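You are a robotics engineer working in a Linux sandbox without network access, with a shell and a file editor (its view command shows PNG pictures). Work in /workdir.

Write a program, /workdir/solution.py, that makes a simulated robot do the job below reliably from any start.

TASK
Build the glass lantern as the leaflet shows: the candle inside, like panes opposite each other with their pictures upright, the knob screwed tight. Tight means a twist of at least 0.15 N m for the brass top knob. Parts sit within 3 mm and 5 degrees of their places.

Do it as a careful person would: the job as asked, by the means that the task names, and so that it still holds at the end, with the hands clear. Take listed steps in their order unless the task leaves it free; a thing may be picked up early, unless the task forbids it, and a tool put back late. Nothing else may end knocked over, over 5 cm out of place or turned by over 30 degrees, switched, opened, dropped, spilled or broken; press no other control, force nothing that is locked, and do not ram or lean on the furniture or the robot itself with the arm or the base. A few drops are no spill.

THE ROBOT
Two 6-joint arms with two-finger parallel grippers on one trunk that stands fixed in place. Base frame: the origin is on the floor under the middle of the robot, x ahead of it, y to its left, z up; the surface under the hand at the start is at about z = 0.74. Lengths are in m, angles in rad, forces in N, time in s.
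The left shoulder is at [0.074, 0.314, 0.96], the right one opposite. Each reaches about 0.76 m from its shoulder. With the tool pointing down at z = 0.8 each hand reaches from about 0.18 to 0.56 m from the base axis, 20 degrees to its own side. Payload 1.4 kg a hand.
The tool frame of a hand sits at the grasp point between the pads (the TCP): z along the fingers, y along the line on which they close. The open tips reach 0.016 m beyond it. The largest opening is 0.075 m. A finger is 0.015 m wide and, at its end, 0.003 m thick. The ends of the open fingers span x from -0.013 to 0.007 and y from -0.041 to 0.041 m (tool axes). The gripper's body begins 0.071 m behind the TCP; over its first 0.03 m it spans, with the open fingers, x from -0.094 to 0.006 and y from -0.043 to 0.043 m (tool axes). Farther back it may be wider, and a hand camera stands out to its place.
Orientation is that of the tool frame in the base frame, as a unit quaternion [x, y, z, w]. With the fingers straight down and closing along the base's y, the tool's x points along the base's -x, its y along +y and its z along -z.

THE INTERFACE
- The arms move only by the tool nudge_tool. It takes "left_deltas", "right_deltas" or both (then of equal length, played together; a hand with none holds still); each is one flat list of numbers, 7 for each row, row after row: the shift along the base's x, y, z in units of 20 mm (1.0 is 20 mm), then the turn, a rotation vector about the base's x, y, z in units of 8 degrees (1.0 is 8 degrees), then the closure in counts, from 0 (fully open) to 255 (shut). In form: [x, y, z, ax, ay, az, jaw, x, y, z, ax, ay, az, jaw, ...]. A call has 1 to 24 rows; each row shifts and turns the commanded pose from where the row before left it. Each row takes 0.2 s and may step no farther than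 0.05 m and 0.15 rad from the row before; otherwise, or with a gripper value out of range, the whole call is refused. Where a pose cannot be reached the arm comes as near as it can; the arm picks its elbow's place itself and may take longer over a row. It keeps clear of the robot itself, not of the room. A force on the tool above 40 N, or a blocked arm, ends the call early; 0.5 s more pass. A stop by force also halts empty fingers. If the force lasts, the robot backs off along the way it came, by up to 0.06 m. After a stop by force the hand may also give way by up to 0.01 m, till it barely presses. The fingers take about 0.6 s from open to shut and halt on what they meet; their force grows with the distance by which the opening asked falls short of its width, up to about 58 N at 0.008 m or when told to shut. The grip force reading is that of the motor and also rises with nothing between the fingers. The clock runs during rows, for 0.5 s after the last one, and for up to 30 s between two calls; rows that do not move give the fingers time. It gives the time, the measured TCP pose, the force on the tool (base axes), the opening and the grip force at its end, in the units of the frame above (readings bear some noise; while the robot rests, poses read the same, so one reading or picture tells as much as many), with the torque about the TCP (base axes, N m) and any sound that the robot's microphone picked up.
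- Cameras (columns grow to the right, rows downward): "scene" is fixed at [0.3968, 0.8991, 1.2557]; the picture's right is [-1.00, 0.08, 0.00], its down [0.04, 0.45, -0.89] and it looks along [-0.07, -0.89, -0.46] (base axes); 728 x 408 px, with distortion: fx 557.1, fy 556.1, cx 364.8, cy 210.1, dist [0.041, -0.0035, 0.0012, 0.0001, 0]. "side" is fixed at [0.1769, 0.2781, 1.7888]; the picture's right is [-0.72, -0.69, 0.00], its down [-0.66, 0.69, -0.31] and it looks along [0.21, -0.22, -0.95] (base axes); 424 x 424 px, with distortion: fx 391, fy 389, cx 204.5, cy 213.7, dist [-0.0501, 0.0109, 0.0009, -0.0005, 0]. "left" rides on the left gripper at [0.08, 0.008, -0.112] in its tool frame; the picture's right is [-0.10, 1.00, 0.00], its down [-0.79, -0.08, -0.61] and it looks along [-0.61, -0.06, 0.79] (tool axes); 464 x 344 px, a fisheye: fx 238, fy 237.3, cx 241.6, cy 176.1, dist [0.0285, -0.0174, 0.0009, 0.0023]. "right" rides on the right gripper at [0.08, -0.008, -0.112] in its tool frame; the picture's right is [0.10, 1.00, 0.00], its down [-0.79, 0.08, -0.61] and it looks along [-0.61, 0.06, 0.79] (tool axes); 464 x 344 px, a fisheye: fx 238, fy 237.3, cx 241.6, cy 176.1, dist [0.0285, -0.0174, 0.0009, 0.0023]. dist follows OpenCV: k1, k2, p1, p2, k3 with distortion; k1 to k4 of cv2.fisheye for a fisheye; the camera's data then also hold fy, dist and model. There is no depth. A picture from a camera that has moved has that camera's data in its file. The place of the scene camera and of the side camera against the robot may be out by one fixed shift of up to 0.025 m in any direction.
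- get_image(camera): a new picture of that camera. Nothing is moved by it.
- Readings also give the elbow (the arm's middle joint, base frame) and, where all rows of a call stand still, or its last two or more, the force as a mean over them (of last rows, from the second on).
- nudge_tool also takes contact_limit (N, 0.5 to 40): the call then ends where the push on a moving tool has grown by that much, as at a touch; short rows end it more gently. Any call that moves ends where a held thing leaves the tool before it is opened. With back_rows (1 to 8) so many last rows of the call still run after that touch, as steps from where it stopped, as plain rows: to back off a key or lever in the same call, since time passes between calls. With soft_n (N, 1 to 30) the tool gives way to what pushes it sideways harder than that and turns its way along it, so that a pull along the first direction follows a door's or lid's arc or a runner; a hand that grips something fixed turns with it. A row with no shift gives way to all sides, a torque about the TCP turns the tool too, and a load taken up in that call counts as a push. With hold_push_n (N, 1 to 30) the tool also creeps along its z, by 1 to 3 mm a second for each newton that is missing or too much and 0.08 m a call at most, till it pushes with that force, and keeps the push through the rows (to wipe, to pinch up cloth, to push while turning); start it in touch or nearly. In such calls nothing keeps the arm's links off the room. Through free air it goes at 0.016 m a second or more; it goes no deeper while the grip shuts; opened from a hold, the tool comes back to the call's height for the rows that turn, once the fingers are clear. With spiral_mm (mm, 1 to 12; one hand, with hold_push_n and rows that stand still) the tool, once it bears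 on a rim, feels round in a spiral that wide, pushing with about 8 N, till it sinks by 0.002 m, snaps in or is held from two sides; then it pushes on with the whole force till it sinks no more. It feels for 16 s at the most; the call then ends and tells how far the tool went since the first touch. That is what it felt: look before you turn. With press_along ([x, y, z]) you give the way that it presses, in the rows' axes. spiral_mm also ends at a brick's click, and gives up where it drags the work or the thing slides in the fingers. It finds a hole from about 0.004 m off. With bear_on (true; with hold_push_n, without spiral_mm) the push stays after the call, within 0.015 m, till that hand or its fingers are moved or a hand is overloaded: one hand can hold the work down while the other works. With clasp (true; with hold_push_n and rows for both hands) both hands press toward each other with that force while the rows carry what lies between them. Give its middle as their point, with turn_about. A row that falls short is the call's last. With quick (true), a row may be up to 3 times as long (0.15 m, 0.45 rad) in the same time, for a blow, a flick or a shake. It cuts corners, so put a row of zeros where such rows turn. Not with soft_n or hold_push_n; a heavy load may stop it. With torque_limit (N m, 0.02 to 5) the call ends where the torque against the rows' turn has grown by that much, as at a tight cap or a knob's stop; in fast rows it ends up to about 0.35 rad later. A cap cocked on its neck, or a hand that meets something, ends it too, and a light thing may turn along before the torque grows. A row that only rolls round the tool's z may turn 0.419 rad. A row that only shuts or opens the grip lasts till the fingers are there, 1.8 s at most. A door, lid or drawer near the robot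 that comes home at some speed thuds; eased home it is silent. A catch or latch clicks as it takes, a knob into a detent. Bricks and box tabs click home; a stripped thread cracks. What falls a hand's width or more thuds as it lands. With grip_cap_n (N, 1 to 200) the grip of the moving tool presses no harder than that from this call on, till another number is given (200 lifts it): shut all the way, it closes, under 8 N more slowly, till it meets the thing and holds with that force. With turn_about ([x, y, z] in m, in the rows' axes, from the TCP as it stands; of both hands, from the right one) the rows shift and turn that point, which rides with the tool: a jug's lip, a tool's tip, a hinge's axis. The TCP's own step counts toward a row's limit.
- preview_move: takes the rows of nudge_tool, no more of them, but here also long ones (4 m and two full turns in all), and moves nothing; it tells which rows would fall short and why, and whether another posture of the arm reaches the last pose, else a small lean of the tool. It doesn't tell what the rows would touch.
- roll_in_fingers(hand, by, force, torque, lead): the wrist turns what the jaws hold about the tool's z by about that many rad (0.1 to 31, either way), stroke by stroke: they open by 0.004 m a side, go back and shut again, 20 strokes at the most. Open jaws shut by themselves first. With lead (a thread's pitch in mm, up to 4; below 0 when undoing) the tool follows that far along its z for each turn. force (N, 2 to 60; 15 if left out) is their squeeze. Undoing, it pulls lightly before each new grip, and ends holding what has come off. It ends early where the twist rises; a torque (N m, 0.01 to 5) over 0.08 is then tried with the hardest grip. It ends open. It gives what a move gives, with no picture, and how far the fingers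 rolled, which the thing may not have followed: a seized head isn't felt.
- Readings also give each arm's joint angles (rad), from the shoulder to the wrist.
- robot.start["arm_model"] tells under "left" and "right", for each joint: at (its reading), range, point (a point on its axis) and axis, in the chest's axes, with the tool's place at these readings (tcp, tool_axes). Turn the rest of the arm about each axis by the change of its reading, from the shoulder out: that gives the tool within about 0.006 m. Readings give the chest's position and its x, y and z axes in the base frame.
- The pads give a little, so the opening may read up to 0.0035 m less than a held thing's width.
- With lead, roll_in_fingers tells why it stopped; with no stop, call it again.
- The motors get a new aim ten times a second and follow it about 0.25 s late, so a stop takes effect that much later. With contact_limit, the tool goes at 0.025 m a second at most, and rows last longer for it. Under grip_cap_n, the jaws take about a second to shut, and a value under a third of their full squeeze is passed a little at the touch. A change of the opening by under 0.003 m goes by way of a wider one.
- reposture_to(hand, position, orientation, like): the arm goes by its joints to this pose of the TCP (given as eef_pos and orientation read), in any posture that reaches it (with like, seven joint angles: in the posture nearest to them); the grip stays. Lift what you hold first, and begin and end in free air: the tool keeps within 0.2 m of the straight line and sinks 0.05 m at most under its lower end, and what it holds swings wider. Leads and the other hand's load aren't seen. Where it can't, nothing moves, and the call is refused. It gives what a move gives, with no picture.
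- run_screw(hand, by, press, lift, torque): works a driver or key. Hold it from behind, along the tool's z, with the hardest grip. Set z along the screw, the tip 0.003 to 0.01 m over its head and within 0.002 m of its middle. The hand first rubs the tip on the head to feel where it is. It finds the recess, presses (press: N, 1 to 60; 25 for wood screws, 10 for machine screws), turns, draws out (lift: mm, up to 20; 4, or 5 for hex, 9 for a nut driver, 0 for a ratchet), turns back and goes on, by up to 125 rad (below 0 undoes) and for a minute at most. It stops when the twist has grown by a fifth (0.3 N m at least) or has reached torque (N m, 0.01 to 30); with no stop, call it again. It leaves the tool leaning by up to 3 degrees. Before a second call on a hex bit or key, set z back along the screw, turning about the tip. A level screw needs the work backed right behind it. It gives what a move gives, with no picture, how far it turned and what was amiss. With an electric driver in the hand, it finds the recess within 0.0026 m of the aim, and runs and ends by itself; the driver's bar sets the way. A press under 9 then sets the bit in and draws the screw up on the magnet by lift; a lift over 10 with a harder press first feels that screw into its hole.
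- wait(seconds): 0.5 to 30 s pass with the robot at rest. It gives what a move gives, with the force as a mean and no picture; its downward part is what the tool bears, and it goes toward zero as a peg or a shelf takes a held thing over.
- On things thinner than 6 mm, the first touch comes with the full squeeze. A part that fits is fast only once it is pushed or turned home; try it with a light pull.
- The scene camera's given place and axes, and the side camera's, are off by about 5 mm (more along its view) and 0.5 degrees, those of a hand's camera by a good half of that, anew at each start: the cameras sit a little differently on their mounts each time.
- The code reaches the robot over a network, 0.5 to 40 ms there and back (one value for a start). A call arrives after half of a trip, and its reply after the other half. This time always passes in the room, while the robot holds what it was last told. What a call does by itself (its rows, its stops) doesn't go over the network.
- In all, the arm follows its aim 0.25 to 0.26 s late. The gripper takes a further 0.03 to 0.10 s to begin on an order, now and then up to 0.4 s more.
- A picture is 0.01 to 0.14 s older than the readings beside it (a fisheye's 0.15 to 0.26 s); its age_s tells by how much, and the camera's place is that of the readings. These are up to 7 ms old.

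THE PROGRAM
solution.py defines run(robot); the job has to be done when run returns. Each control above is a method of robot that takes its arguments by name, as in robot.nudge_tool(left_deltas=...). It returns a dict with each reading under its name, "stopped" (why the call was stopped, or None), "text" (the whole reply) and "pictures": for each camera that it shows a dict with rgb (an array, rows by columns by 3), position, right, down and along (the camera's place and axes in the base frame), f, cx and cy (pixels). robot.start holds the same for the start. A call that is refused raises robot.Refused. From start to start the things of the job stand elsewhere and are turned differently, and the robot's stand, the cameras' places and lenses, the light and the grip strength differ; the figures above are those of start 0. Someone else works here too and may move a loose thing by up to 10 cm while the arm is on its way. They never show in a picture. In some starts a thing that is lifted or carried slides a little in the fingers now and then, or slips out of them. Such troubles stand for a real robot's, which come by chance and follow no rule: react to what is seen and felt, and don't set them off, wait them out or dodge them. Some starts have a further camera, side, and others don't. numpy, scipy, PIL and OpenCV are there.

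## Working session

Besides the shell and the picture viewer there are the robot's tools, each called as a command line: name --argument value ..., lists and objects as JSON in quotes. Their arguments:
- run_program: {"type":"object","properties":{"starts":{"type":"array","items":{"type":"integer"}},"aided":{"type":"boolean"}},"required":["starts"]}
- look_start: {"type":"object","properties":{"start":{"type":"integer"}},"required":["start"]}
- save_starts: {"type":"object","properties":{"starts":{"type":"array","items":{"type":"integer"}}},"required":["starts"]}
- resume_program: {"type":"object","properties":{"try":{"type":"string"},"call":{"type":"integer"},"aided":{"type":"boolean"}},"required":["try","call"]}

Start 0 reads:
clock: 0.0
left_eef_pos: [0.2208, 0.5012, 1.0262]
left_orientation: [0.0, 1.0, 0.006, -0.002]
left_ft_force: [0.0, 0.6, -0.5]
left_ft_torque: [0.01, 0.03, 0.02]
left_opening: 0.0751
left_finger_force: 0.1
left_joint angles: [-0.77, 0.065, 0.0, 1.576, 1.496, 1.583, -0.77]
left_elbow: [0.0857, 0.327, 1.2231]
right_eef_pos: [0.2908, -0.415, 0.9931]
right_orientation: [0.001, 1.0, -0.005, -0.002]
right_ft_force: [-0.9, -0.1, 0.3]
right_ft_torque: [-0.01, 0.01, -0.01]
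right_opening: 0.0752
right_finger_force: 0.1
right_joint angles: [-0.391, 0.096, 0.0, 1.672, 1.37, 1.581, -0.389]
right_elbow: [0.1031, -0.3192, 1.2208]
chest position: [-0.0001, 0.0, 0.96]
chest axes: [[1.0, 0.0, 0.0], [0.0, 1.0, 0.0], [0.0, 0.0, 1.0]]
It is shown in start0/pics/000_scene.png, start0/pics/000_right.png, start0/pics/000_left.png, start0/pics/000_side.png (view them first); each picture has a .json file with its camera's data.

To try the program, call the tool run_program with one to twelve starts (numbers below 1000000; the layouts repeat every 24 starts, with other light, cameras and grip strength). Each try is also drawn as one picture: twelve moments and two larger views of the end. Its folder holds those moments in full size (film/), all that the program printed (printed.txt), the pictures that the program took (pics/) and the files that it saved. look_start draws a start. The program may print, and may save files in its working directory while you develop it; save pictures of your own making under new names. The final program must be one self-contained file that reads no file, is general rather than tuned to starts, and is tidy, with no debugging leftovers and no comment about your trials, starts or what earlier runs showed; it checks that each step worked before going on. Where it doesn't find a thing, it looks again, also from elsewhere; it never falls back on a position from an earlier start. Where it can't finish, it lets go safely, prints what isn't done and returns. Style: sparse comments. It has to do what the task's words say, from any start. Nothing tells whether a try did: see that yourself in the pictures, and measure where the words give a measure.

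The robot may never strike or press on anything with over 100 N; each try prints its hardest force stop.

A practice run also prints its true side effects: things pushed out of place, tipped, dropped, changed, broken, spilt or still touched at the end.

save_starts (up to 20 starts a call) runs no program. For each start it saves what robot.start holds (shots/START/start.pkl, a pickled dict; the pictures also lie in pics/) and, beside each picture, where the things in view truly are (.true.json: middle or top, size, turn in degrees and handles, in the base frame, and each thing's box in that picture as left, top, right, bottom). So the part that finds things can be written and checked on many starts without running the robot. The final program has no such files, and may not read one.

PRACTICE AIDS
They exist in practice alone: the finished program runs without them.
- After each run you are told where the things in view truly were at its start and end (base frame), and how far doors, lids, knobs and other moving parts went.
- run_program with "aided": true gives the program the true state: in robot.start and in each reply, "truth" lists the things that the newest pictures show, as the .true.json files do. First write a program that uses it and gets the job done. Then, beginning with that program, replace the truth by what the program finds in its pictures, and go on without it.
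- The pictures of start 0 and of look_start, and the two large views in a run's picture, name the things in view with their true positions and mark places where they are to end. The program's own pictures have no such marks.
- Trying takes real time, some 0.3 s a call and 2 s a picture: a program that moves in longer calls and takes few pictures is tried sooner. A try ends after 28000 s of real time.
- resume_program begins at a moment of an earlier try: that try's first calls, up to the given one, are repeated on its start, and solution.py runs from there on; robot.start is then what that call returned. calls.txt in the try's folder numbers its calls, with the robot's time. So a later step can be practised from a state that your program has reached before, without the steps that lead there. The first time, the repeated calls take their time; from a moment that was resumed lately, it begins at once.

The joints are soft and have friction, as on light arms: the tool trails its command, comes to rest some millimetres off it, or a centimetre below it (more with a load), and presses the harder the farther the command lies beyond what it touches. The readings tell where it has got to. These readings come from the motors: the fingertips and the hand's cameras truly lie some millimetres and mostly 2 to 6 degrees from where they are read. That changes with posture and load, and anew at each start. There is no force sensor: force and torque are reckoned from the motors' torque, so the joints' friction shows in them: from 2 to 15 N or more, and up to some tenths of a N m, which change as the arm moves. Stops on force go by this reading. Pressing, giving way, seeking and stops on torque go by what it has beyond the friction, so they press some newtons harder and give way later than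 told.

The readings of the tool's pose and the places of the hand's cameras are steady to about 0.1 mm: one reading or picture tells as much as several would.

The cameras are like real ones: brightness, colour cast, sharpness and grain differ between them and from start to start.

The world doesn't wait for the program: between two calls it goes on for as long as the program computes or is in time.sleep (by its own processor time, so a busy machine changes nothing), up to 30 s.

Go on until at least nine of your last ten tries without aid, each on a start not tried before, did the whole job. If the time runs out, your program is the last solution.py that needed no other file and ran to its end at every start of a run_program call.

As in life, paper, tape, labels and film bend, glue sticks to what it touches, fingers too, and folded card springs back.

```bash
cd /workdir; ls -laR . | head -50; nproc; free -g; python3 -c "import numpy, scipy, cv2, PIL; print(numpy.__version__, scipy.__version__, cv2.__version__, PIL.__version__)"; python3 --version; cat start0/pics/*.json
```

```text
.:
total 16
drwxr-xr-x  4 agent agent 4096 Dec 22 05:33 .
drwxr-xr-x 22 root  root  4096 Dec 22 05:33 ..
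drwxr-xr-x  2 agent agent 4096 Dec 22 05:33 pics
drwxr-xr-x  3 agent agent 4096 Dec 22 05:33 start0

./pics:
total 8
drwxr-xr-x 2 agent agent 4096 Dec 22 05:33 .
drwxr-xr-x 4 agent agent 4096 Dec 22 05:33 ..

./start0:
total 12
drwxr-xr-x 3 agent agent 4096 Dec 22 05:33 .
drwxr-xr-x 4 agent agent 4096 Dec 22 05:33 ..
drwxr-xr-x 2 agent agent 4096 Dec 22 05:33 pics

./start0/pics:
total 1116
drwxr-xr-x 2 agent agent   4096 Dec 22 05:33 .
drwxr-xr-x 3 agent agent   4096 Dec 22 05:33 ..
-rw-r--r-- 1 agent agent    273 Jan  1  1970 000_left.json
-rw-r--r-- 1 agent agent 221487 Jan  1  1970 000_left.png
-rw-r--r-- 1 agent agent    274 Jan  1  1970 000_right.json
-rw-r--r-- 1 agent agent 219373 Jan  1  1970 000_right.png
-rw-r--r-- 1 agent agent    272 Jan  1  1970 000_scene.json
-rw-r--r-- 1 agent agent 397677 Jan  1  1970 000_scene.png
-rw-r--r-- 1 agent agent    274 Jan  1  1970 000_side.json
-rw-r--r-- 1 agent agent 266812 Jan  1  1970 000_side.png
2
               total        used        free      shared  buff/cache   available
Mem:               3           0           3           0           0           3
Swap:              0           0           0
2.3.5 1.16.1 4.12.0 12.3.0
Python 3.13.15
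{"position": [0.1418, 0.5074, 1.1393], "right": [0.0946, 0.9954, 0.0122], "down": [0.7888, -0.0824, 0.609], "along": [0.6073, -0.048, -0.7931], "f": 238.0, "cx": 241.6, "cy": 176.1, "fy": 237.3, "dist": [0.0285, -0.0174, 0.0009, 0.0023], "model": "fisheye", "age_s": 0.173}{"position": [0.211, -0.4214, 1.105], "right": [-0.0984, 0.9951, -0.0109], "down": [0.7881, 0.0846, 0.6096], "along": [0.6075, 0.0513, -0.7926], "f": 238.0, "cx": 241.6, "cy": 176.1, "fy": 237.3, "dist": [0.0285, -0.0174, 0.0009, 0.0023], "model": "fisheye", "age_s": 0.178}{"position": [0.3968, 0.8991, 1.2557], "right": [-0.9967, 0.0812, 0.0], "down": [0.0369, 0.4534, -0.8905], "along": [-0.0723, -0.8876, -0.455], "f": 557.1, "cx": 364.8, "cy": 210.1, "fy": 556.1, "dist": [0.041, -0.0035, 0.0012, 0.0001, 0], "model": "radial", "age_s": 0.1}{"position": [0.1769, 0.2781, 1.7888], "right": [-0.72, -0.694, 0.0], "down": [-0.6607, 0.6854, -0.3061], "along": [0.2124, -0.2204, -0.952], "f": 391.0, "cx": 204.5, "cy": 213.7, "fy": 389.0, "dist": [-0.0501, 0.0109, 0.0009, -0.0005, 0], "model": "radial", "age_s": 0.101}
```

View /workdir/start0/pics/000_scene.png

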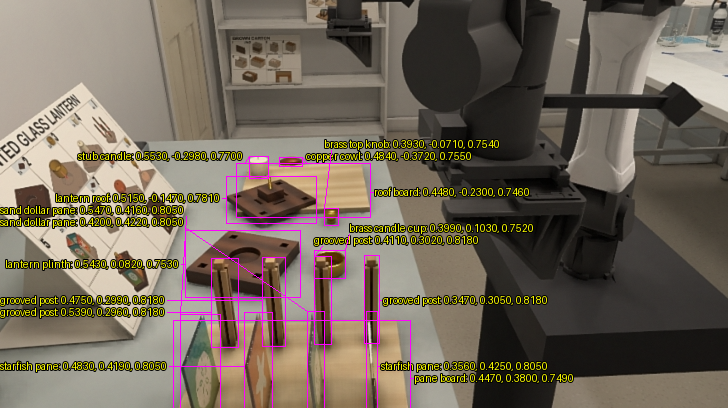

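View /workdir/start0/pics/000_side.png

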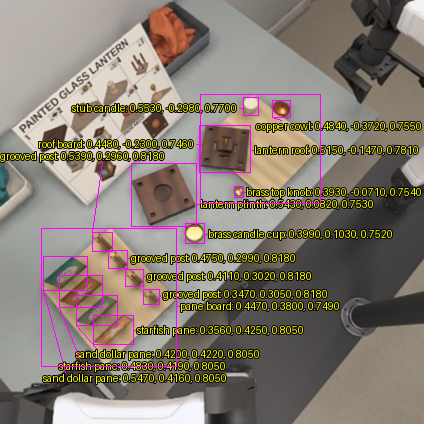

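View /workdir/start0/pics/000_left.png

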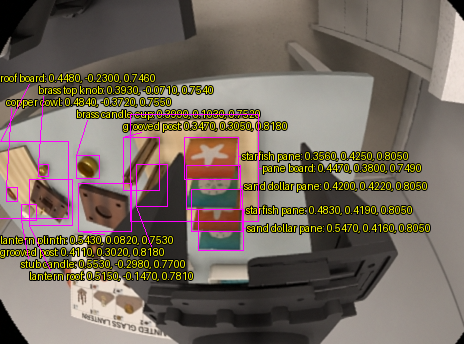

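View /workdir/start0/pics/000_right.png

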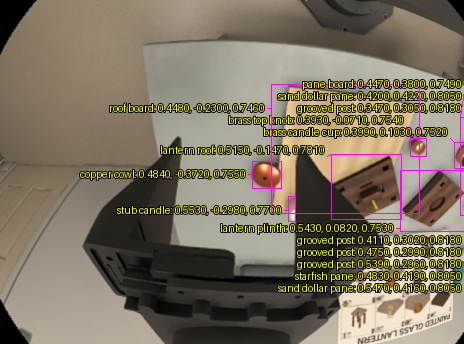

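save_starts --starts '[0,1,2,3,4,5,6,7,8,9,10,11]'

```text
shots/0: start.pkl, pics/000_scene.true.json, pics/000_right.true.json, pics/000_left.true.json, pics/000_side.true.json
shots/1: start.pkl, pics/000_scene.true.json, pics/000_right.true.json, pics/000_left.true.json, pics/000_side.true.json
shots/2: start.pkl, pics/000_scene.true.json, pics/000_right.true.json, pics/000_left.true.json, pics/000_side.true.json
shots/3: start.pkl, pics/000_scene.true.json, pics/000_right.true.json, pics/000_left.true.json, pics/000_side.true.json
shots/4: start.pkl, pics/000_scene.true.json, pics/000_right.true.json, pics/000_left.true.json, pics/000_side.true.json
shots/5: start.pkl, pics/000_scene.true.json, pics/000_right.true.json, pics/000_left.true.json, pics/000_side.true.json
shots/6: start.pkl, pics/000_scene.true.json, pics/000_right.true.json, pics/000_left.true.json, pics/000_side.true.json
shots/7: start.pkl, pics/000_scene.true.json, pics/000_right.true.json, pics/000_left.true.json, pics/000_side.true.json
shots/8: start.pkl, pics/000_scene.true.json, pics/000_right.true.json, pics/000_left.true.json, pics/000_side.true.json
shots/9: start.pkl, pics/000_scene.true.json, pics/000_right.true.json, pics/000_left.true.json, pics/000_side.true.json
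shots/10: start.pkl, pics/000_scene.true.json, pics/000_right.true.json, pics/000_left.true.json, pics/000_side.true.json
shots/11: start.pkl, pics/000_scene.true.json, pics/000_right.true.json, pics/000_left.true.json, pics/000_side.true.json
```

```bash
cd /workdir; ls -la shots/0 shots/0/pics; cat shots/0/pics/000_side.true.json; python3 -c "
import pickle
s=pickle.load(open('shots/0/start.pkl','rb'))
for k,v in s.items():
    if k=='pictures':
        for c,p in v.items(): print(c,{a:(b if a!='rgb' else b.shape) for a,b in p.items()})
    else: print(k,':',v)
"
```

```text
shots/0:
total 2352
drwxr-xr-x  3 agent agent    4096 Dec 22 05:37 .
drwxr-xr-x 14 agent agent    4096 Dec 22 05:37 ..
drwxr-xr-x  2 agent agent    4096 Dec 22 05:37 pics
-rw-r--r--  1 agent agent 2393590 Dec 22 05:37 start.pkl

shots/0/pics:
total 1048
drwxr-xr-x 2 agent agent   4096 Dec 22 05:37 .
drwxr-xr-x 3 agent agent   4096 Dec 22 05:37 ..
-rw-r--r-- 1 agent agent    273 Jan  1  1970 000_left.json
-rw-r--r-- 1 agent agent 199560 Jan  1  1970 000_left.png
-rw-r--r-- 1 agent agent   2742 Jan  1  1970 000_left.true.json
-rw-r--r-- 1 agent agent    274 Jan  1  1970 000_right.json
-rw-r--r-- 1 agent agent 196689 Jan  1  1970 000_right.png
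-rw-r--r-- 1 agent agent   2783 Jan  1  1970 000_right.true.json
-rw-r--r-- 1 agent agent    272 Jan  1  1970 000_scene.json
-rw-r--r-- 1 agent agent 382486 Jan  1  1970 000_scene.png
-rw-r--r-- 1 agent agent   2813 Jan  1  1970 000_scene.true.json
-rw-r--r-- 1 agent agent    274 Jan  1  1970 000_side.json
-rw-r--r-- 1 agent agent 244824 Jan  1  1970 000_side.png
-rw-r--r-- 1 agent agent   2804 Jan  1  1970 000_side.true.json
{"time_s": 0.0, "things": [{"name": "lantern plinth", "centre": [0.543, 0.082, 0.753], "size": [0.14, 0.14, 0.026], "yaw": 158.0, "tilt": 0, "foot_top_z": [0.74, 0.766], "box": [131, 163, 196, 226]}, {"name": "grooved post", "centre": [0.347, 0.305, 0.818], "size": [0.018, 0.018, 0.142], "yaw": -93.0, "tilt": 0, "foot_top_z": [0.747, 0.889], "box": [143, 289, 159, 304]}, {"name": "grooved post", "centre": [0.411, 0.302, 0.818], "size": [0.018, 0.018, 0.142], "yaw": -93.0, "tilt": 0, "foot_top_z": [0.747, 0.889], "box": [125, 269, 143, 286]}, {"name": "grooved post", "centre": [0.475, 0.299, 0.818], "size": [0.018, 0.018, 0.142], "yaw": -93.0, "tilt": 0, "foot_top_z": [0.747, 0.889], "box": [108, 250, 127, 268]}, {"name": "grooved post", "centre": [0.539, 0.296, 0.818], "size": [0.018, 0.018, 0.142], "yaw": -93.0, "tilt": 0, "foot_top_z": [0.747, 0.889], "box": [92, 232, 112, 251]}, {"name": "sand dollar pane", "centre": [0.42, 0.422, 0.805], "size": [0.088, 0.003, 0.118], "yaw": -93.0, "tilt": 3, "foot_top_z": [0.746, 0.864], "box": [76, 295, 117, 325]}, {"name": "starfish pane", "centre": [0.356, 0.425, 0.805], "size": [0.088, 0.003, 0.118], "yaw": -93.0, "tilt": 3, "foot_top_z": [0.746, 0.864], "box": [93, 315, 133, 344]}, {"name": "starfish pane", "centre": [0.483, 0.419, 0.805], "size": [0.088, 0.003, 0.118], "yaw": -93.0, "tilt": 3, "foot_top_z":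 [0.746, 0.864], "box": [59, 275, 102, 307]}, {"name": "sand dollar pane", "centre": [0.547, 0.416, 0.805], "size": [0.088, 0.003, 0.118], "yaw": -93.0, "tilt": 3, "foot_top_z": [0.746, 0.864], "box": [43, 256, 87, 290]}, {"name": "brass candle cup", "centre": [0.399, 0.103, 0.752], "size": [0.052, 0.052, 0.024], "yaw": 119.0, "tilt": 0, "foot_top_z": [0.74, 0.764], "box": [185, 223, 204, 243]}, {"name": "stub candle", "centre": [0.553, -0.298, 0.77], "size": [0.041, 0.041, 0.037], "yaw": -100.0, "tilt": 0, "foot_top_z": [0.752, 0.789], "box": [243, 97, 258, 115]}, {"name": "lantern roof", "centre": [0.515, -0.147, 0.781], "size": [0.134, 0.134, 0.058], "yaw": 126.0, "tilt": 0, "foot_top_z": [0.752, 0.81], "box": [199, 125, 250, 172]}, {"name": "copper cowl", "centre": [0.484, -0.372, 0.755], "size": [0.056, 0.056, 0.016], "yaw": 166.0, "tilt": 15, "foot_top_z": [0.738, 0.771], "box": [272, 100, 290, 117]}, {"name": "brass top knob", "centre": [0.393, -0.071, 0.754], "size": [0.028, 0.028, 0.028], "yaw": 88.0, "tilt": 0, "foot_top_z": [0.74, 0.768], "box": [234, 186, 243, 197]}, {"name": "roof board", "centre": [0.448, -0.23, 0.746], "size": [0.24, 0.27, 0.012], "yaw": -90.0, "tilt": 0, "foot_top_z": [0.74, 0.752], "box": [200, 94, 320, 203]}, {"name": "pane board", "centre": [0.447, 0.38, 0.749], "size": [0.24, 0.27, 0.018], "yaw": -93.0, "tilt": 0, "foot_top_z": [0.74, 0.758], "box": [41, 228, 176, 366]}]}stopped : None
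text : clock: 0.0
left_eef_pos: [0.2208, 0.5012, 1.0262]
left_orientation: [0.0, 1.0, 0.006, -0.002]
left_ft_force: [0.0, 0.6, -0.5]
left_ft_torque: [0.01, 0.03, 0.02]
left_opening: 0.0751
left_finger_force: 0.1
left_joint angles: [-0.77, 0.065, 0.0, 1.576, 1.496, 1.583, -0.77]
left_elbow: [0.0857, 0.327, 1.2231]
right_eef_pos: [0.2908, -0.415, 0.9931]
right_orientation: [0.001, 1.0, -0.005, -0.002]
right_ft_force: [-0.9, -0.1, 0.3]
right_ft_torque: [-0.01, 0.01, -0.01]
right_opening: 0.0752
right_finger_force: 0.1
right_joint angles: [-0.391, 0.096, 0.0, 1.672, 1.37, 1.581, -0.389]
right_elbow: [0.1031, -0.3192, 1.2208]
chest position: [-0.0001, 0.0, 0.96]
chest axes: [[1.0, 0.0, 0.0], [0.0, 1.0, 0.0], [0.0, 0.0, 1.0]]
clock : 0.0
left_eef_pos : [0.2208, 0.5012, 1.0262]
left_orientation : [0.0, 1.0, 0.006, -0.002]
left_ft_force : [0.0, 0.6, -0.5]
left_ft_torque : [0.01, 0.03, 0.02]
left_opening : 0.0751
left_finger_force : 0.1
left_joint angles : [-0.77, 0.065, 0.0, 1.576, 1.496, 1.583, -0.77]
left_elbow : [0.0857, 0.327, 1.2231]
right_eef_pos : [0.2908, -0.415, 0.9931]
right_orientation : [0.001, 1.0, -0.005, -0.002]
right_ft_force : [-0.9, -0.1, 0.3]
right_ft_torque : [-0.01, 0.01, -0.01]
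right_opening : 0.0752
right_finger_force : 0.1
right_joint angles : [-0.391, 0.096, 0.0, 1.672, 1.37, 1.581, -0.389]
right_elbow : [0.1031, -0.3192, 1.2208]
chest position : [-0.0001, 0.0, 0.96]
chest axes : [[1.0, 0.0, 0.0], [0.0, 1.0, 0.0], [0.0, 0.0, 1.0]]
scene {'position': array([0.3968, 0.8991, 1.2557]), 'right': array([-0.9967,  0.0812,  0.    ]), 'down': array([ 0.0369,  0.4534, -0.8905]), 'along': array([-0.0723, -0.8876, -0.455 ]), 'f': 557.1, 'cx': 364.8, 'cy': 210.1, 'fy': 556.1, 'dist': array([ 0.041 , -0.0035,  0.0012,  0.0001,  0.    ]), 'model': 'radial', 'age_s': 0.1, 'rgb': (408, 728, 3)}
right {'position': array([ 0.211 , -0.4214,  1.105 ]), 'right': array([-0.0984,  0.9951, -0.0109]), 'down': array([0.7881, 0.0846, 0.6096]), 'along': array([ 0.6075,  0.0513, -0.7926]), 'f': 238.0, 'cx': 241.6, 'cy': 176.1, 'fy': 237.3, 'dist': array([ 0.0285, -0.0174,  0.0009,  0.0023]), 'model': 'fisheye', 'age_s': 0.178, 'rgb': (344, 464, 3)}
left {'position': array([0.1418, 0.5074, 1.1393]), 'right': array([0.0946, 0.9954, 0.0122]), 'down': array([ 0.7888, -0.0824,  0.609 ]), 'along': array([ 0.6073, -0.048 , -0.7931]), 'f': 238.0, 'cx': 241.6, 'cy': 176.1, 'fy': 237.3, 'dist': array([ 0.0285, -0.0174,  0.0009,  0.0023]), 'model': 'fisheye', 'age_s': 0.173, 'rgb': (344, 464, 3)}
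side {'position': array([0.1769, 0.2781, 1.7888]), 'right': array([-0.72 , -0.694,  0.   ]), 'down': array([-0.6607,  0.6854, -0.3061]), 'along': array([ 0.2124, -0.2204, -0.952 ]), 'f': 391.0, 'cx': 204.5, 'cy': 213.7, 'fy': 389.0, 'dist': array([-0.0501,  0.0109,  0.0009, -0.0005,  0.    ]), 'model': 'radial', 'age_s': 0.101, 'rgb': (424, 424, 3)}
arm_model : {'left': {'at': [-0.77004, 0.06475, 0.0, 1.57516, 1.4954, 1.58232, -0.76934], 'range': [[-2.58309, 3.01942], [-1.53589, 2.05949], [0.0, 0.0], [0.03491, 3.05433], [-1.53589, 1.53589], [0.03491, 3.10669], [-2.05949, 2.05949]], 'point': [[0.06, 0.3, -0.0409], [0.0744, 0.3139, 0.0], [0.0744, 0.3139, 0.0], [0.0866, 0.3258, 0.2634], [0.2651, 0.4988, 0.3064], [0.2937, 0.5267, 0.2326], [0.2653, 0.4996, 0.1971]], 'axis': [[0.0, 0.0, -1.0], [-0.6962, 0.7179, 0.0], [0.0, 0.0, 0.0], [-0.6962, 0.7179, 0.0], [-0.6962, 0.7179, 0.0], [0.7179, 0.6962, 0.0062], [0.0035, -0.0126, 0.9999]], 'slides': [False, False, False, False, False, False, False], 'tcp': [0.2208, 0.5012, 0.0663], 'tool_axes': [[-1.0, -0.0008, 0.0035], [-0.0008, 0.9999, 0.0126], [-0.0035, 0.0126, -0.9999]]}, 'right': {'at': [-0.39043, 0.09669, 0.0, 1.67272, 1.37078, 1.58214, -0.38921], 'range': [[-2.58309, 3.01942], [-1.53589, 2.05949], [0.0, 0.0], [0.03491, 3.05433], [-1.53589, 1.53589], [0.03491, 3.10669], [-2.05949, 2.05949]], 'point': [[0.06, -0.3, -0.0409], [0.0785, -0.3076, 0.0], [0.0785, -0.3076, 0.0], [0.1021, -0.3173, 0.2628], [0.3351, -0.4132, 0.2733], [0.3718, -0.4283, 0.1993], [0.3351, -0.4136, 0.164]], 'axis': [[0.0, 0.0, 1.0], [0.3806, 0.9248, 0.0], [0.0, 0.0, 0.0], [0.3806, 0.9248, 0.0], [0.3806, 0.9248, 0.0], [-0.9248, 0.3806, -0.0014], [-0.003, -0.011, -0.9999]], 'slides': [False, False, False, False, False, False, False], 'tcp': [0.2907, -0.415, 0.0331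], 'tool_axes': [[-1.0, 0.0012, 0.003], [0.0012, 0.9999, -0.011], [-0.003, -0.011, -0.9999]]}}
```

save_starts --starts '[12,13,14,15,16,17,18,19,20,21,22,23]'

```text
shots/12: start.pkl, pics/000_scene.true.json, pics/000_right.true.json, pics/000_left.true.json, pics/000_side.true.json
shots/13: start.pkl, pics/000_scene.true.json, pics/000_right.true.json, pics/000_left.true.json, pics/000_side.true.json
shots/14: start.pkl, pics/000_scene.true.json, pics/000_right.true.json, pics/000_left.true.json, pics/000_side.true.json
shots/15: start.pkl, pics/000_scene.true.json, pics/000_right.true.json, pics/000_left.true.json, pics/000_side.true.json
shots/16: start.pkl, pics/000_scene.true.json, pics/000_right.true.json, pics/000_left.true.json, pics/000_side.true.json
shots/17: start.pkl, pics/000_scene.true.json, pics/000_right.true.json, pics/000_left.true.json, pics/000_side.true.json
shots/18: start.pkl, pics/000_scene.true.json, pics/000_right.true.json, pics/000_left.true.json, pics/000_side.true.json
shots/19: start.pkl, pics/000_scene.true.json, pics/000_right.true.json, pics/000_left.true.json, pics/000_side.true.json
shots/20: start.pkl, pics/000_scene.true.json, pics/000_right.true.json, pics/000_left.true.json, pics/000_side.true.json
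shots/21: start.pkl, pics/000_scene.true.json, pics/000_right.true.json, pics/000_left.true.json, pics/000_side.true.json
shots/22: start.pkl, pics/000_scene.true.json, pics/000_right.true.json, pics/000_left.true.json, pics/000_side.true.json
shots/23: start.pkl, pics/000_scene.true.json, pics/000_right.true.json, pics/000_left.true.json, pics/000_side.true.json
```

```bash
cd /workdir; mkdir -p v; cat > /tmp/a.py <<'E'
import pickle, json, glob, numpy as np, cv2
for s in range(24):
    st=pickle.load(open(f'shots/{s}/start.pkl','rb'))
    th={}
    for f in sorted(glob.glob(f'shots/{s}/pics/*.true.json')):
        for t in json.load(open(f))['things']:
            th[(t['name'],tuple(t['centre']))]=t
    print('==',s,list(st['pictures']), 'scene',st['pictures']['scene']['position'], st['left_eef_pos'], st['right_eef_pos'], st['chest position'])
    for k,t in sorted(th.items()):
        print('  ',t['name'],t['centre'],t['size'],t['yaw'],t['tilt'],t['foot_top_z'])
E
python3 /tmp/a.py > /tmp/all.txt; head -120 /tmp/all.txt; grep == /tmp/all.txt
python3 -c "
import cv2
for c in ['scene','side','left','right']:
    im=cv2.imread(f'shots/0/pics/000_{c}.png'); cv2.imwrite(f'v/{c}.png',cv2.resize(im,None,fx=2.5,fy=2.5,interpolation=cv2.INTER_CUBIC))
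"
```

```text
== 0 ['scene', 'right', 'left', 'side'] scene [0.3968 0.8991 1.2557] [0.2208, 0.5012, 1.0262] [0.2908, -0.415, 0.9931] [-0.0001, 0.0, 0.96]
   brass candle cup [0.399, 0.103, 0.752] [0.052, 0.052, 0.024] 119.0 0 [0.74, 0.764]
   brass top knob [0.393, -0.071, 0.754] [0.028, 0.028, 0.028] 88.0 0 [0.74, 0.768]
   copper cowl [0.484, -0.372, 0.755] [0.056, 0.056, 0.016] 166.0 15 [0.738, 0.771]
   grooved post [0.347, 0.305, 0.818] [0.018, 0.018, 0.142] -93.0 0 [0.747, 0.889]
   grooved post [0.411, 0.302, 0.818] [0.018, 0.018, 0.142] -93.0 0 [0.747, 0.889]
   grooved post [0.475, 0.299, 0.818] [0.018, 0.018, 0.142] -93.0 0 [0.747, 0.889]
   grooved post [0.539, 0.296, 0.818] [0.018, 0.018, 0.142] -93.0 0 [0.747, 0.889]
   lantern plinth [0.543, 0.082, 0.753] [0.14, 0.14, 0.026] 158.0 0 [0.74, 0.766]
   lantern roof [0.515, -0.147, 0.781] [0.134, 0.134, 0.058] 126.0 0 [0.752, 0.81]
   pane board [0.447, 0.38, 0.749] [0.24, 0.27, 0.018] -93.0 0 [0.74, 0.758]
   roof board [0.448, -0.23, 0.746] [0.24, 0.27, 0.012] -90.0 0 [0.74, 0.752]
   sand dollar pane [0.42, 0.422, 0.805] [0.088, 0.003, 0.118] -93.0 3 [0.746, 0.864]
   sand dollar pane [0.547, 0.416, 0.805] [0.088, 0.003, 0.118] -93.0 3 [0.746, 0.864]
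   starfish pane [0.356, 0.425, 0.805] [0.088, 0.003, 0.118] -93.0 3 [0.746, 0.864]
   starfish pane [0.483, 0.419, 0.805] [0.088, 0.003, 0.118] -93.0 3 [0.746, 0.864]
   stub candle [0.553, -0.298, 0.77] [0.041, 0.041, 0.037] -100.0 0 [0.752, 0.789]
== 1 ['scene', 'right', 'left', 'side'] scene [-0.0324 -1.1708  1.2467] [0.2626, 0.4637, 0.9637] [0.3012, -0.144, 0.9904] [0.0002, -0.0002, 0.9598]
   brass candle cup [0.396, -0.154, 0.752] [0.052, 0.052, 0.024] -81.0 0 [0.74, 0.764]
   brass top knob [0.354, -0.269, 0.754] [0.028, 0.028, 0.028] 113.0 0 [0.74, 0.768]
   copper cowl [0.337, -0.392, 0.754] [0.056, 0.056, 0.016] 110.0 13 [0.738, 0.77]
   grooved post [0.402, 0.19, 0.818] [0.018, 0.018, 0.142] -90.0 0 [0.747, 0.889]
   grooved post [0.466, 0.19, 0.818] [0.018, 0.018, 0.142] -90.0 0 [0.747, 0.889]
   grooved post [0.53, 0.19, 0.818] [0.018, 0.018, 0.142] -90.0 0 [0.747, 0.889]
   grooved post [0.594, 0.19, 0.818] [0.018, 0.018, 0.142] -90.0 0 [0.747, 0.889]
   lantern plinth [0.411, 0.021, 0.753] [0.14, 0.14, 0.026] -126.0 0 [0.74, 0.766]
   lantern roof [0.575, -0.237, 0.781] [0.134, 0.134, 0.058] 145.0 0 [0.752, 0.81]
   pane board [0.498, 0.27, 0.749] [0.24, 0.27, 0.018] -90.0 0 [0.74, 0.758]
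   roof board [0.498, -0.33, 0.746] [0.24, 0.27, 0.012] -90.0 0 [0.74, 0.752]
   sand dollar pane [0.469, 0.31, 0.805] [0.088, 0.003, 0.118] -90.0 3 [0.746, 0.864]
   sand dollar pane [0.597, 0.31, 0.805] [0.088, 0.003, 0.118] -90.0 3 [0.746, 0.864]
   starfish pane [0.405, 0.31, 0.805] [0.088, 0.003, 0.118] -90.0 3 [0.746, 0.864]
   starfish pane [0.533, 0.31, 0.805] [0.088, 0.003, 0.118] -90.0 3 [0.746, 0.864]
   stub candle [0.452, -0.471, 0.764] [0.041, 0.041, 0.037] 82.0 20 [0.739, 0.789]
== 2 ['scene', 'right', 'left', 'side'] scene [-0.033  -0.8117  1.1059] [0.2334, 0.4979, 1.0059] [0.2679, -0.0534, 0.9923] [-0.0, 0.0, 0.96]
   brass candle cup [0.351, -0.047, 0.752] [0.052, 0.052, 0.024] -145.0 0 [0.74, 0.764]
   brass top knob [0.532, -0.064, 0.754] [0.028, 0.028, 0.028] 147.0 0 [0.74, 0.768]
   copper cowl [0.545, -0.41, 0.748] [0.056, 0.056, 0.016] 121.0 0 [0.74, 0.756]
   grooved post [0.399, 0.28, 0.818] [0.018, 0.018, 0.142] -87.0 0 [0.747, 0.889]
   grooved post [0.463, 0.283, 0.818] [0.018, 0.018, 0.142] -87.0 0 [0.747, 0.889]
   grooved post [0.527, 0.285, 0.818] [0.018, 0.018, 0.142] -87.0 0 [0.747, 0.889]
   grooved post [0.591, 0.288, 0.818] [0.018, 0.018, 0.142] -87.0 0 [0.747, 0.889]
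   lantern plinth [0.487, 0.12, 0.753] [0.14, 0.14, 0.026] 119.0 0 [0.74, 0.766]
   lantern roof [0.548, -0.19, 0.781] [0.134, 0.134, 0.058] -90.0 0 [0.752, 0.81]
   pane board [0.492, 0.364, 0.749] [0.24, 0.27, 0.018] -87.0 0 [0.74, 0.758]
   roof board [0.498, -0.23, 0.746] [0.24, 0.27, 0.012] -90.0 0 [0.74, 0.752]
   sand dollar pane [0.461, 0.403, 0.805] [0.088, 0.003, 0.118] -87.0 3 [0.746, 0.864]
   sand dollar pane [0.589, 0.408, 0.805] [0.088, 0.003, 0.118] -87.0 3 [0.746, 0.864]
   starfish pane [0.397, 0.4, 0.805] [0.088, 0.003, 0.118] -87.0 3 [0.746, 0.864]
   starfish pane [0.525, 0.405, 0.805] [0.088, 0.003, 0.118] -87.0 3 [0.746, 0.864]
   stub candle [0.367, -0.277, 0.77] [0.041, 0.041, 0.037] -86.0 0 [0.752, 0.789]
== 3 ['scene', 'right', 'left', 'side'] scene [0.1764 0.8089 1.2541] [0.2874, 0.1705, 1.0005] [0.2655, -0.0668, 0.9652] [0.0001, 0.0002, 0.96]
   brass candle cup [0.364, -0.354, 0.764] [0.052, 0.052, 0.024] 54.0 0 [0.752, 0.776]
   brass top knob [0.646, -0.287, 0.754] [0.028, 0.028, 0.028] 133.0 94 [0.733, 0.775]
   copper cowl [0.356, -0.098, 0.748] [0.056, 0.056, 0.016] -69.0 0 [0.74, 0.756]
   grooved post [0.352, 0.24, 0.818] [0.018, 0.018, 0.142] -90.0 0 [0.747, 0.889]
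   grooved post [0.416, 0.24, 0.818] [0.018, 0.018, 0.142] -90.0 0 [0.747, 0.889]
   grooved post [0.48, 0.24, 0.818] [0.018, 0.018, 0.142] -90.0 0 [0.747, 0.889]
   grooved post [0.544, 0.24, 0.818] [0.018, 0.018, 0.142] -90.0 0 [0.747, 0.889]
   lantern plinth [0.365, 0.042, 0.753] [0.14, 0.14, 0.026] -20.0 0 [0.74, 0.766]
   lantern roof [0.565, -0.201, 0.781] [0.134, 0.134, 0.058] 95.0 0 [0.752, 0.81]
   pane board [0.448, 0.32, 0.749] [0.24, 0.27, 0.018] -90.0 0 [0.74, 0.758]
   roof board [0.448, -0.28, 0.746] [0.24, 0.27, 0.012] -90.0 0 [0.74, 0.752]
   sand dollar pane [0.419, 0.36, 0.805] [0.088, 0.003, 0.118] -90.0 3 [0.746, 0.864]
   sand dollar pane [0.547, 0.36, 0.805] [0.088, 0.003, 0.118] -90.0 3 [0.746, 0.864]
   starfish pane [0.355, 0.36, 0.805] [0.088, 0.003, 0.118] -90.0 3 [0.746, 0.864]
   starfish pane [0.483, 0.36, 0.805] [0.088, 0.003, 0.118] -90.0 3 [0.746, 0.864]
   stub candle [0.54, -0.083, 0.758] [0.041, 0.041, 0.037] -46.0 0 [0.74, 0.777]
== 4 ['scene', 'right', 'left', 'side'] scene [0.1763 0.9602 1.2487] [0.3224, 0.385, 0.9676] [0.2721, 0.0165, 0.9652] [0.0, 0.0, 0.96]
   brass candle cup [0.266, 0.127, 0.752] [0.052, 0.052, 0.024] -178.0 0 [0.74, 0.764]
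   brass top knob [0.376, -0.201, 0.766] [0.028, 0.028, 0.028] -43.0 0 [0.752, 0.78]
   copper cowl [0.407, -0.269, 0.76] [0.056, 0.056, 0.016] 87.0 0 [0.752, 0.768]
   grooved post [0.3, 0.36, 0.818] [0.018, 0.018, 0.142] -88.0 0 [0.747, 0.889]
   grooved post [0.364, 0.362, 0.818] [0.018, 0.018, 0.142] -88.0 0 [0.747, 0.889]
   grooved post [0.428, 0.364, 0.818] [0.018, 0.018, 0.142] -88.0 0 [0.747, 0.889]
   grooved post [0.492, 0.367, 0.818] [0.018, 0.018, 0.142] -88.0 0 [0.747, 0.889]
   lantern plinth [0.438, 0.148, 0.753] [0.14, 0.14, 0.026] 141.0 0 [0.74, 0.766]
   lantern roof [0.478, -0.055, 0.781] [0.134, 0.134, 0.058] -144.0 7 [0.74, 0.821]
   pane board [0.393, 0.443, 0.749] [0.24, 0.27, 0.018] -88.0 0 [0.74, 0.758]
   roof board [0.398, -0.18, 0.746] [0.24, 0.27, 0.012] -90.0 0 [0.74, 0.752]
   sand dollar pane [0.363, 0.482, 0.805] [0.088, 0.003, 0.118] -88.0 3 [0.746, 0.864]
   sand dollar pane [0.491, 0.487, 0.805] [0.088, 0.003, 0.118] -88.0 3 [0.746, 0.864]
   starfish pane [0.299, 0.48, 0.805] [0.088, 0.003, 0.118] -88.0 3 [0.746, 0.864]
   starfish pane [0.427, 0.484, 0.805] [0.088, 0.003, 0.118] -88.0 3 [0.746, 0.864]
   stub candle [0.318, -0.088, 0.77] [0.041, 0.041, 0.037] -151.0 0 [0.752, 0.789]
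== 5 ['scene', 'right', 'left', 'side'] scene [0.687  1.2083 1.4058] [0.2169, 0.513, 0.9651] [0.2956, -0.4092, 0.9617] [0.0, 0.0001, 0.9598]
   brass candle cup [0.643, 0.046, 0.752] [0.052, 0.052, 0.024] 13.0 0 [0.74, 0.764]
   brass top knob [0.458, -0.321, 0.754] [0.028, 0.028, 0.028] -80.0 0 [0.74, 0.768]
   copper cowl [0.385, -0.271, 0.76] [0.056, 0.056, 0.016] 45.0 0 [0.752, 0.768]
   grooved post [0.402, 0.34, 0.818] [0.018, 0.018, 0.142] -90.0 0 [0.747, 0.889]
   grooved post [0.466, 0.34, 0.818] [0.018, 0.018, 0.142] -90.0 0 [0.747, 0.889]
   grooved post [0.53, 0.34, 0.818] [0.018, 0.018, 0.142] -90.0 0 [0.747, 0.889]
   grooved post [0.594, 0.34, 0.818] [0.018, 0.018, 0.142] -90.0 0 [0.747, 0.889]
   lantern plinth [0.422, 0.068, 0.753] [0.14, 0.14, 0.026] -126.0 0 [0.74, 0.766]
   lantern roof [0.546, -0.175, 0.781] [0.134, 0.134, 0.058] 91.0 0 [0.752, 0.81]
   pane board [0.498, 0.42, 0.749] [0.24, 0.27, 0.018] -90.0 0 [0.74, 0.758]
   roof board [0.498, -0.18, 0.746] [0.24, 0.27, 0.012] -90.0 0 [0.74, 0.752]
   sand dollar pane [0.469, 0.46, 0.805] [0.088, 0.003, 0.118] -90.0 3 [0.746, 0.864]
   sand dollar pane [0.597, 0.46, 0.805] [0.088, 0.003, 0.118] -90.0 3 [0.746, 0.864]
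   starfish pane [0.405, 0.46, 0.805] [0.088, 0.003, 0.118] -90.0 3 [0.746, 0.864]
   starfish pane [0.533, 0.46, 0.805] [0.088, 0.003, 0.118] -90.0 3 [0.746, 0.864]
   stub candle [0.578, -0.017, 0.76] [0.041, 0.041, 0.037] 6.0 90 [0.732, 0.789]
== 6 ['scene', 'right', 'left', 'side'] scene [0.2352 0.9627 1.1629] [0.2254, 0.5041, 0.9644] [0.3202, -0.0915, 0.9651] [-0.0, -0.0, 0.96]
   brass candle cup [0.36, 0.078, 0.752] [0.052, 0.052, 0.024] 52.0 0 [0.74, 0.764]
   brass top knob [0.662, -0.28, 0.754] [0.028, 0.028, 0.028] -158.0 0 [0.74, 0.768]
   copper cowl [0.586, -0.365, 0.756] [0.056, 0.056, 0.016] 31.0 17 [0.737, 0.775]
   grooved post [0.405, 0.302, 0.818] [0.018, 0.018, 0.142] -86.0 0 [0.747, 0.889]
   grooved post [0.468, 0.307, 0.818] [0.018, 0.018, 0.142] -86.0 0 [0.747, 0.889]
   grooved post [0.532, 0.312, 0.818] [0.018, 0.018, 0.142] -86.0 0 [0.747, 0.889]
   grooved post [0.596, 0.317, 0.818] [0.018, 0.018, 0.142] -86.0 0 [0.747, 0.889]
   lantern plinth [0.564, 0.089, 0.753] [0.14, 0.14, 0.026] -39.0 0 [0.74, 0.766]
   lantern roof [0.434, -0.309, 0.781] [0.134, 0.134, 0.058] -169.0 0 [0.752, 0.81]
   pane board [0.494, 0.39, 0.749] [0.24, 0.27, 0.018] -86.0 0 [0.74, 0.758]
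   roof board [0.498, -0.23, 0.746] [0.24, 0.27, 0.012] -90.0 0 [0.74, 0.752]
   sand dollar pane [0.462, 0.427, 0.805] [0.088, 0.003, 0.118] -86.0 3 [0.746, 0.864]
   sand dollar pane [0.59, 0.437, 0.805] [0.088, 0.003, 0.118] -86.0 3 [0.746, 0.864]
   starfish pane [0.398, 0.422, 0.805] [0.088, 0.003, 0.118] -86.0 3 [0.746, 0.864]
   starfish pane [0.526, 0.432, 0.805] [0.088, 0.003, 0.118] -86.0 3 [0.746, 0.864]
   stub candle [0.469, -0.083, 0.758] [0.041, 0.041, 0.037] 159.0 0 [0.74, 0.777]
== 7 ['scene', 'right', 'left', 'side'] scene [-0.0567 -0.9355  1.111 ] [0.2791, 0.436, 0.9659] [0.3358, -0.2086, 0.9648] [0.0, -0.0001, 0.96]
== 0 ['scene', 'right', 'left', 'side'] scene [0.3968 0.8991 1.2557] [0.2208, 0.5012, 1.0262] [0.2908, -0.415, 0.9931] [-0.0001, 0.0, 0.96]
== 1 ['scene', 'right', 'left', 'side'] scene [-0.0324 -1.1708  1.2467] [0.2626, 0.4637, 0.9637] [0.3012, -0.144, 0.9904] [0.0002, -0.0002, 0.9598]
== 2 ['scene', 'right', 'left', 'side'] scene [-0.033  -0.8117  1.1059] [0.2334, 0.4979, 1.0059] [0.2679, -0.0534, 0.9923] [-0.0, 0.0, 0.96]
== 3 ['scene', 'right', 'left', 'side'] scene [0.1764 0.8089 1.2541] [0.2874, 0.1705, 1.0005] [0.2655, -0.0668, 0.9652] [0.0001, 0.0002, 0.96]
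== 4 ['scene', 'right', 'left', 'side'] scene [0.1763 0.9602 1.2487] [0.3224, 0.385, 0.9676] [0.2721, 0.0165, 0.9652] [0.0, 0.0, 0.96]
== 5 ['scene', 'right', 'left', 'side'] scene [0.687  1.2083 1.4058] [0.2169, 0.513, 0.9651] [0.2956, -0.4092, 0.9617] [0.0, 0.0001, 0.9598]
== 6 ['scene', 'right', 'left', 'side'] scene [0.2352 0.9627 1.1629] [0.2254, 0.5041, 0.9644] [0.3202, -0.0915, 0.9651] [-0.0, -0.0, 0.96]
== 7 ['scene', 'right', 'left', 'side'] scene [-0.0567 -0.9355  1.111 ] [0.2791, 0.436, 0.9659] [0.3358, -0.2086, 0.9648] [0.0, -0.0001, 0.96]
== 8 ['scene', 'right', 'left', 'side'] scene [0.2253 0.9895 1.1399] [0.3096, 0.404, 1.0094] [0.2729, -0.0189, 0.965] [0.0001, 0.0, 0.96]
== 9 ['scene', 'right', 'left', 'side'] scene [0.6748 0.9341 1.1041] [0.2113, 0.5124, 0.991] [0.2691, -0.0438, 0.9995] [-0.0001, 0.0002, 0.9602]
== 10 ['scene', 'right', 'left', 'side'] scene [-0.5088 -0.7533  1.3866] [0.2472, 0.4844, 0.9647] [0.2737, -0.4417, 0.9627] [0.0, -0.0, 0.9601]
== 11 ['scene', 'right', 'left', 'side'] scene [0.1735 0.8804 1.1759] [0.3598, 0.2255, 0.965] [0.2856, -0.4273, 1.0132] [-0.0001, 0.0, 0.9602]
== 12 ['scene', 'right', 'left', 'side'] scene [-0.0307 -0.8867  1.1591] [0.3122, 0.1143, 0.9931] [0.324, -0.2245, 0.9656] [0.0002, 0.0, 0.9599]
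== 13 ['scene', 'right', 'left', 'side'] scene [ 0.2388 -0.9666  1.167 ] [0.2504, 0.4808, 0.9652] [0.3079, -0.1245, 0.9957] [0.0001, 0.0001, 0.9601]
== 14 ['scene', 'right', 'left', 'side'] scene [ 0.1569 -1.5345  1.3835] [0.2491, 0.4773, 0.9647] [0.2559, -0.0943, 1.0126] [-0.0, 0.0001, 0.9599]
== 15 ['scene', 'right', 'left', 'side'] scene [ 0.5817 -0.8155  1.1342] [0.3638, 0.2941, 0.9651] [0.2927, -0.4125, 0.9629] [0.0001, 0.0, 0.9599]
== 16 ['scene', 'right', 'left', 'side'] scene [0.8141 0.7303 1.0851] [0.2993, 0.4006, 0.965] [0.3098, -0.2445, 1.0286] [0.0002, -0.0, 0.96]
== 17 ['scene', 'right', 'left', 'side'] scene [0.0027 0.8085 1.2161] [0.3116, 0.2399, 0.9651] [0.2606, -0.0744, 0.9908] [0.0, -0.0, 0.96]
== 18 ['scene', 'right', 'left', 'side'] scene [ 0.0597 -0.7581  1.1639] [0.2287, 0.4986, 0.9644] [0.2685, -0.0529, 0.9656] [0.0, 0.0, 0.9599]
== 19 ['scene', 'right', 'left', 'side'] scene [ 0.2337 -0.9961  1.1463] [0.2999, 0.3972, 0.9625] [0.313, -0.2419, 0.9655] [-0.0, -0.0001, 0.96]
== 20 ['scene', 'right', 'left', 'side'] scene [ 0.1157 -0.9081  1.2283] [0.2697, 0.4566, 0.9636] [0.2991, -0.146, 1.0045] [-0.0, -0.0, 0.9601]
== 21 ['scene', 'right', 'left', 'side'] scene [-0.0011 -0.8392  1.096 ] [0.262, 0.466, 0.9649] [0.3025, -0.1416, 0.9654] [0.0, -0.0, 0.9599]
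== 22 ['scene', 'right', 'left', 'side'] scene [0.3815 0.9413 1.2593] [0.2054, 0.5159, 1.0092] [0.2717, -0.0179, 0.965] [-0.0002, 0.0, 0.96]
== 23 ['scene', 'right', 'left', 'side'] scene [0.8403 0.7895 1.134 ] [0.2631, 0.4595, 0.9638] [0.2596, -0.4666, 0.9659] [0.0, -0.0001, 0.9602]
```

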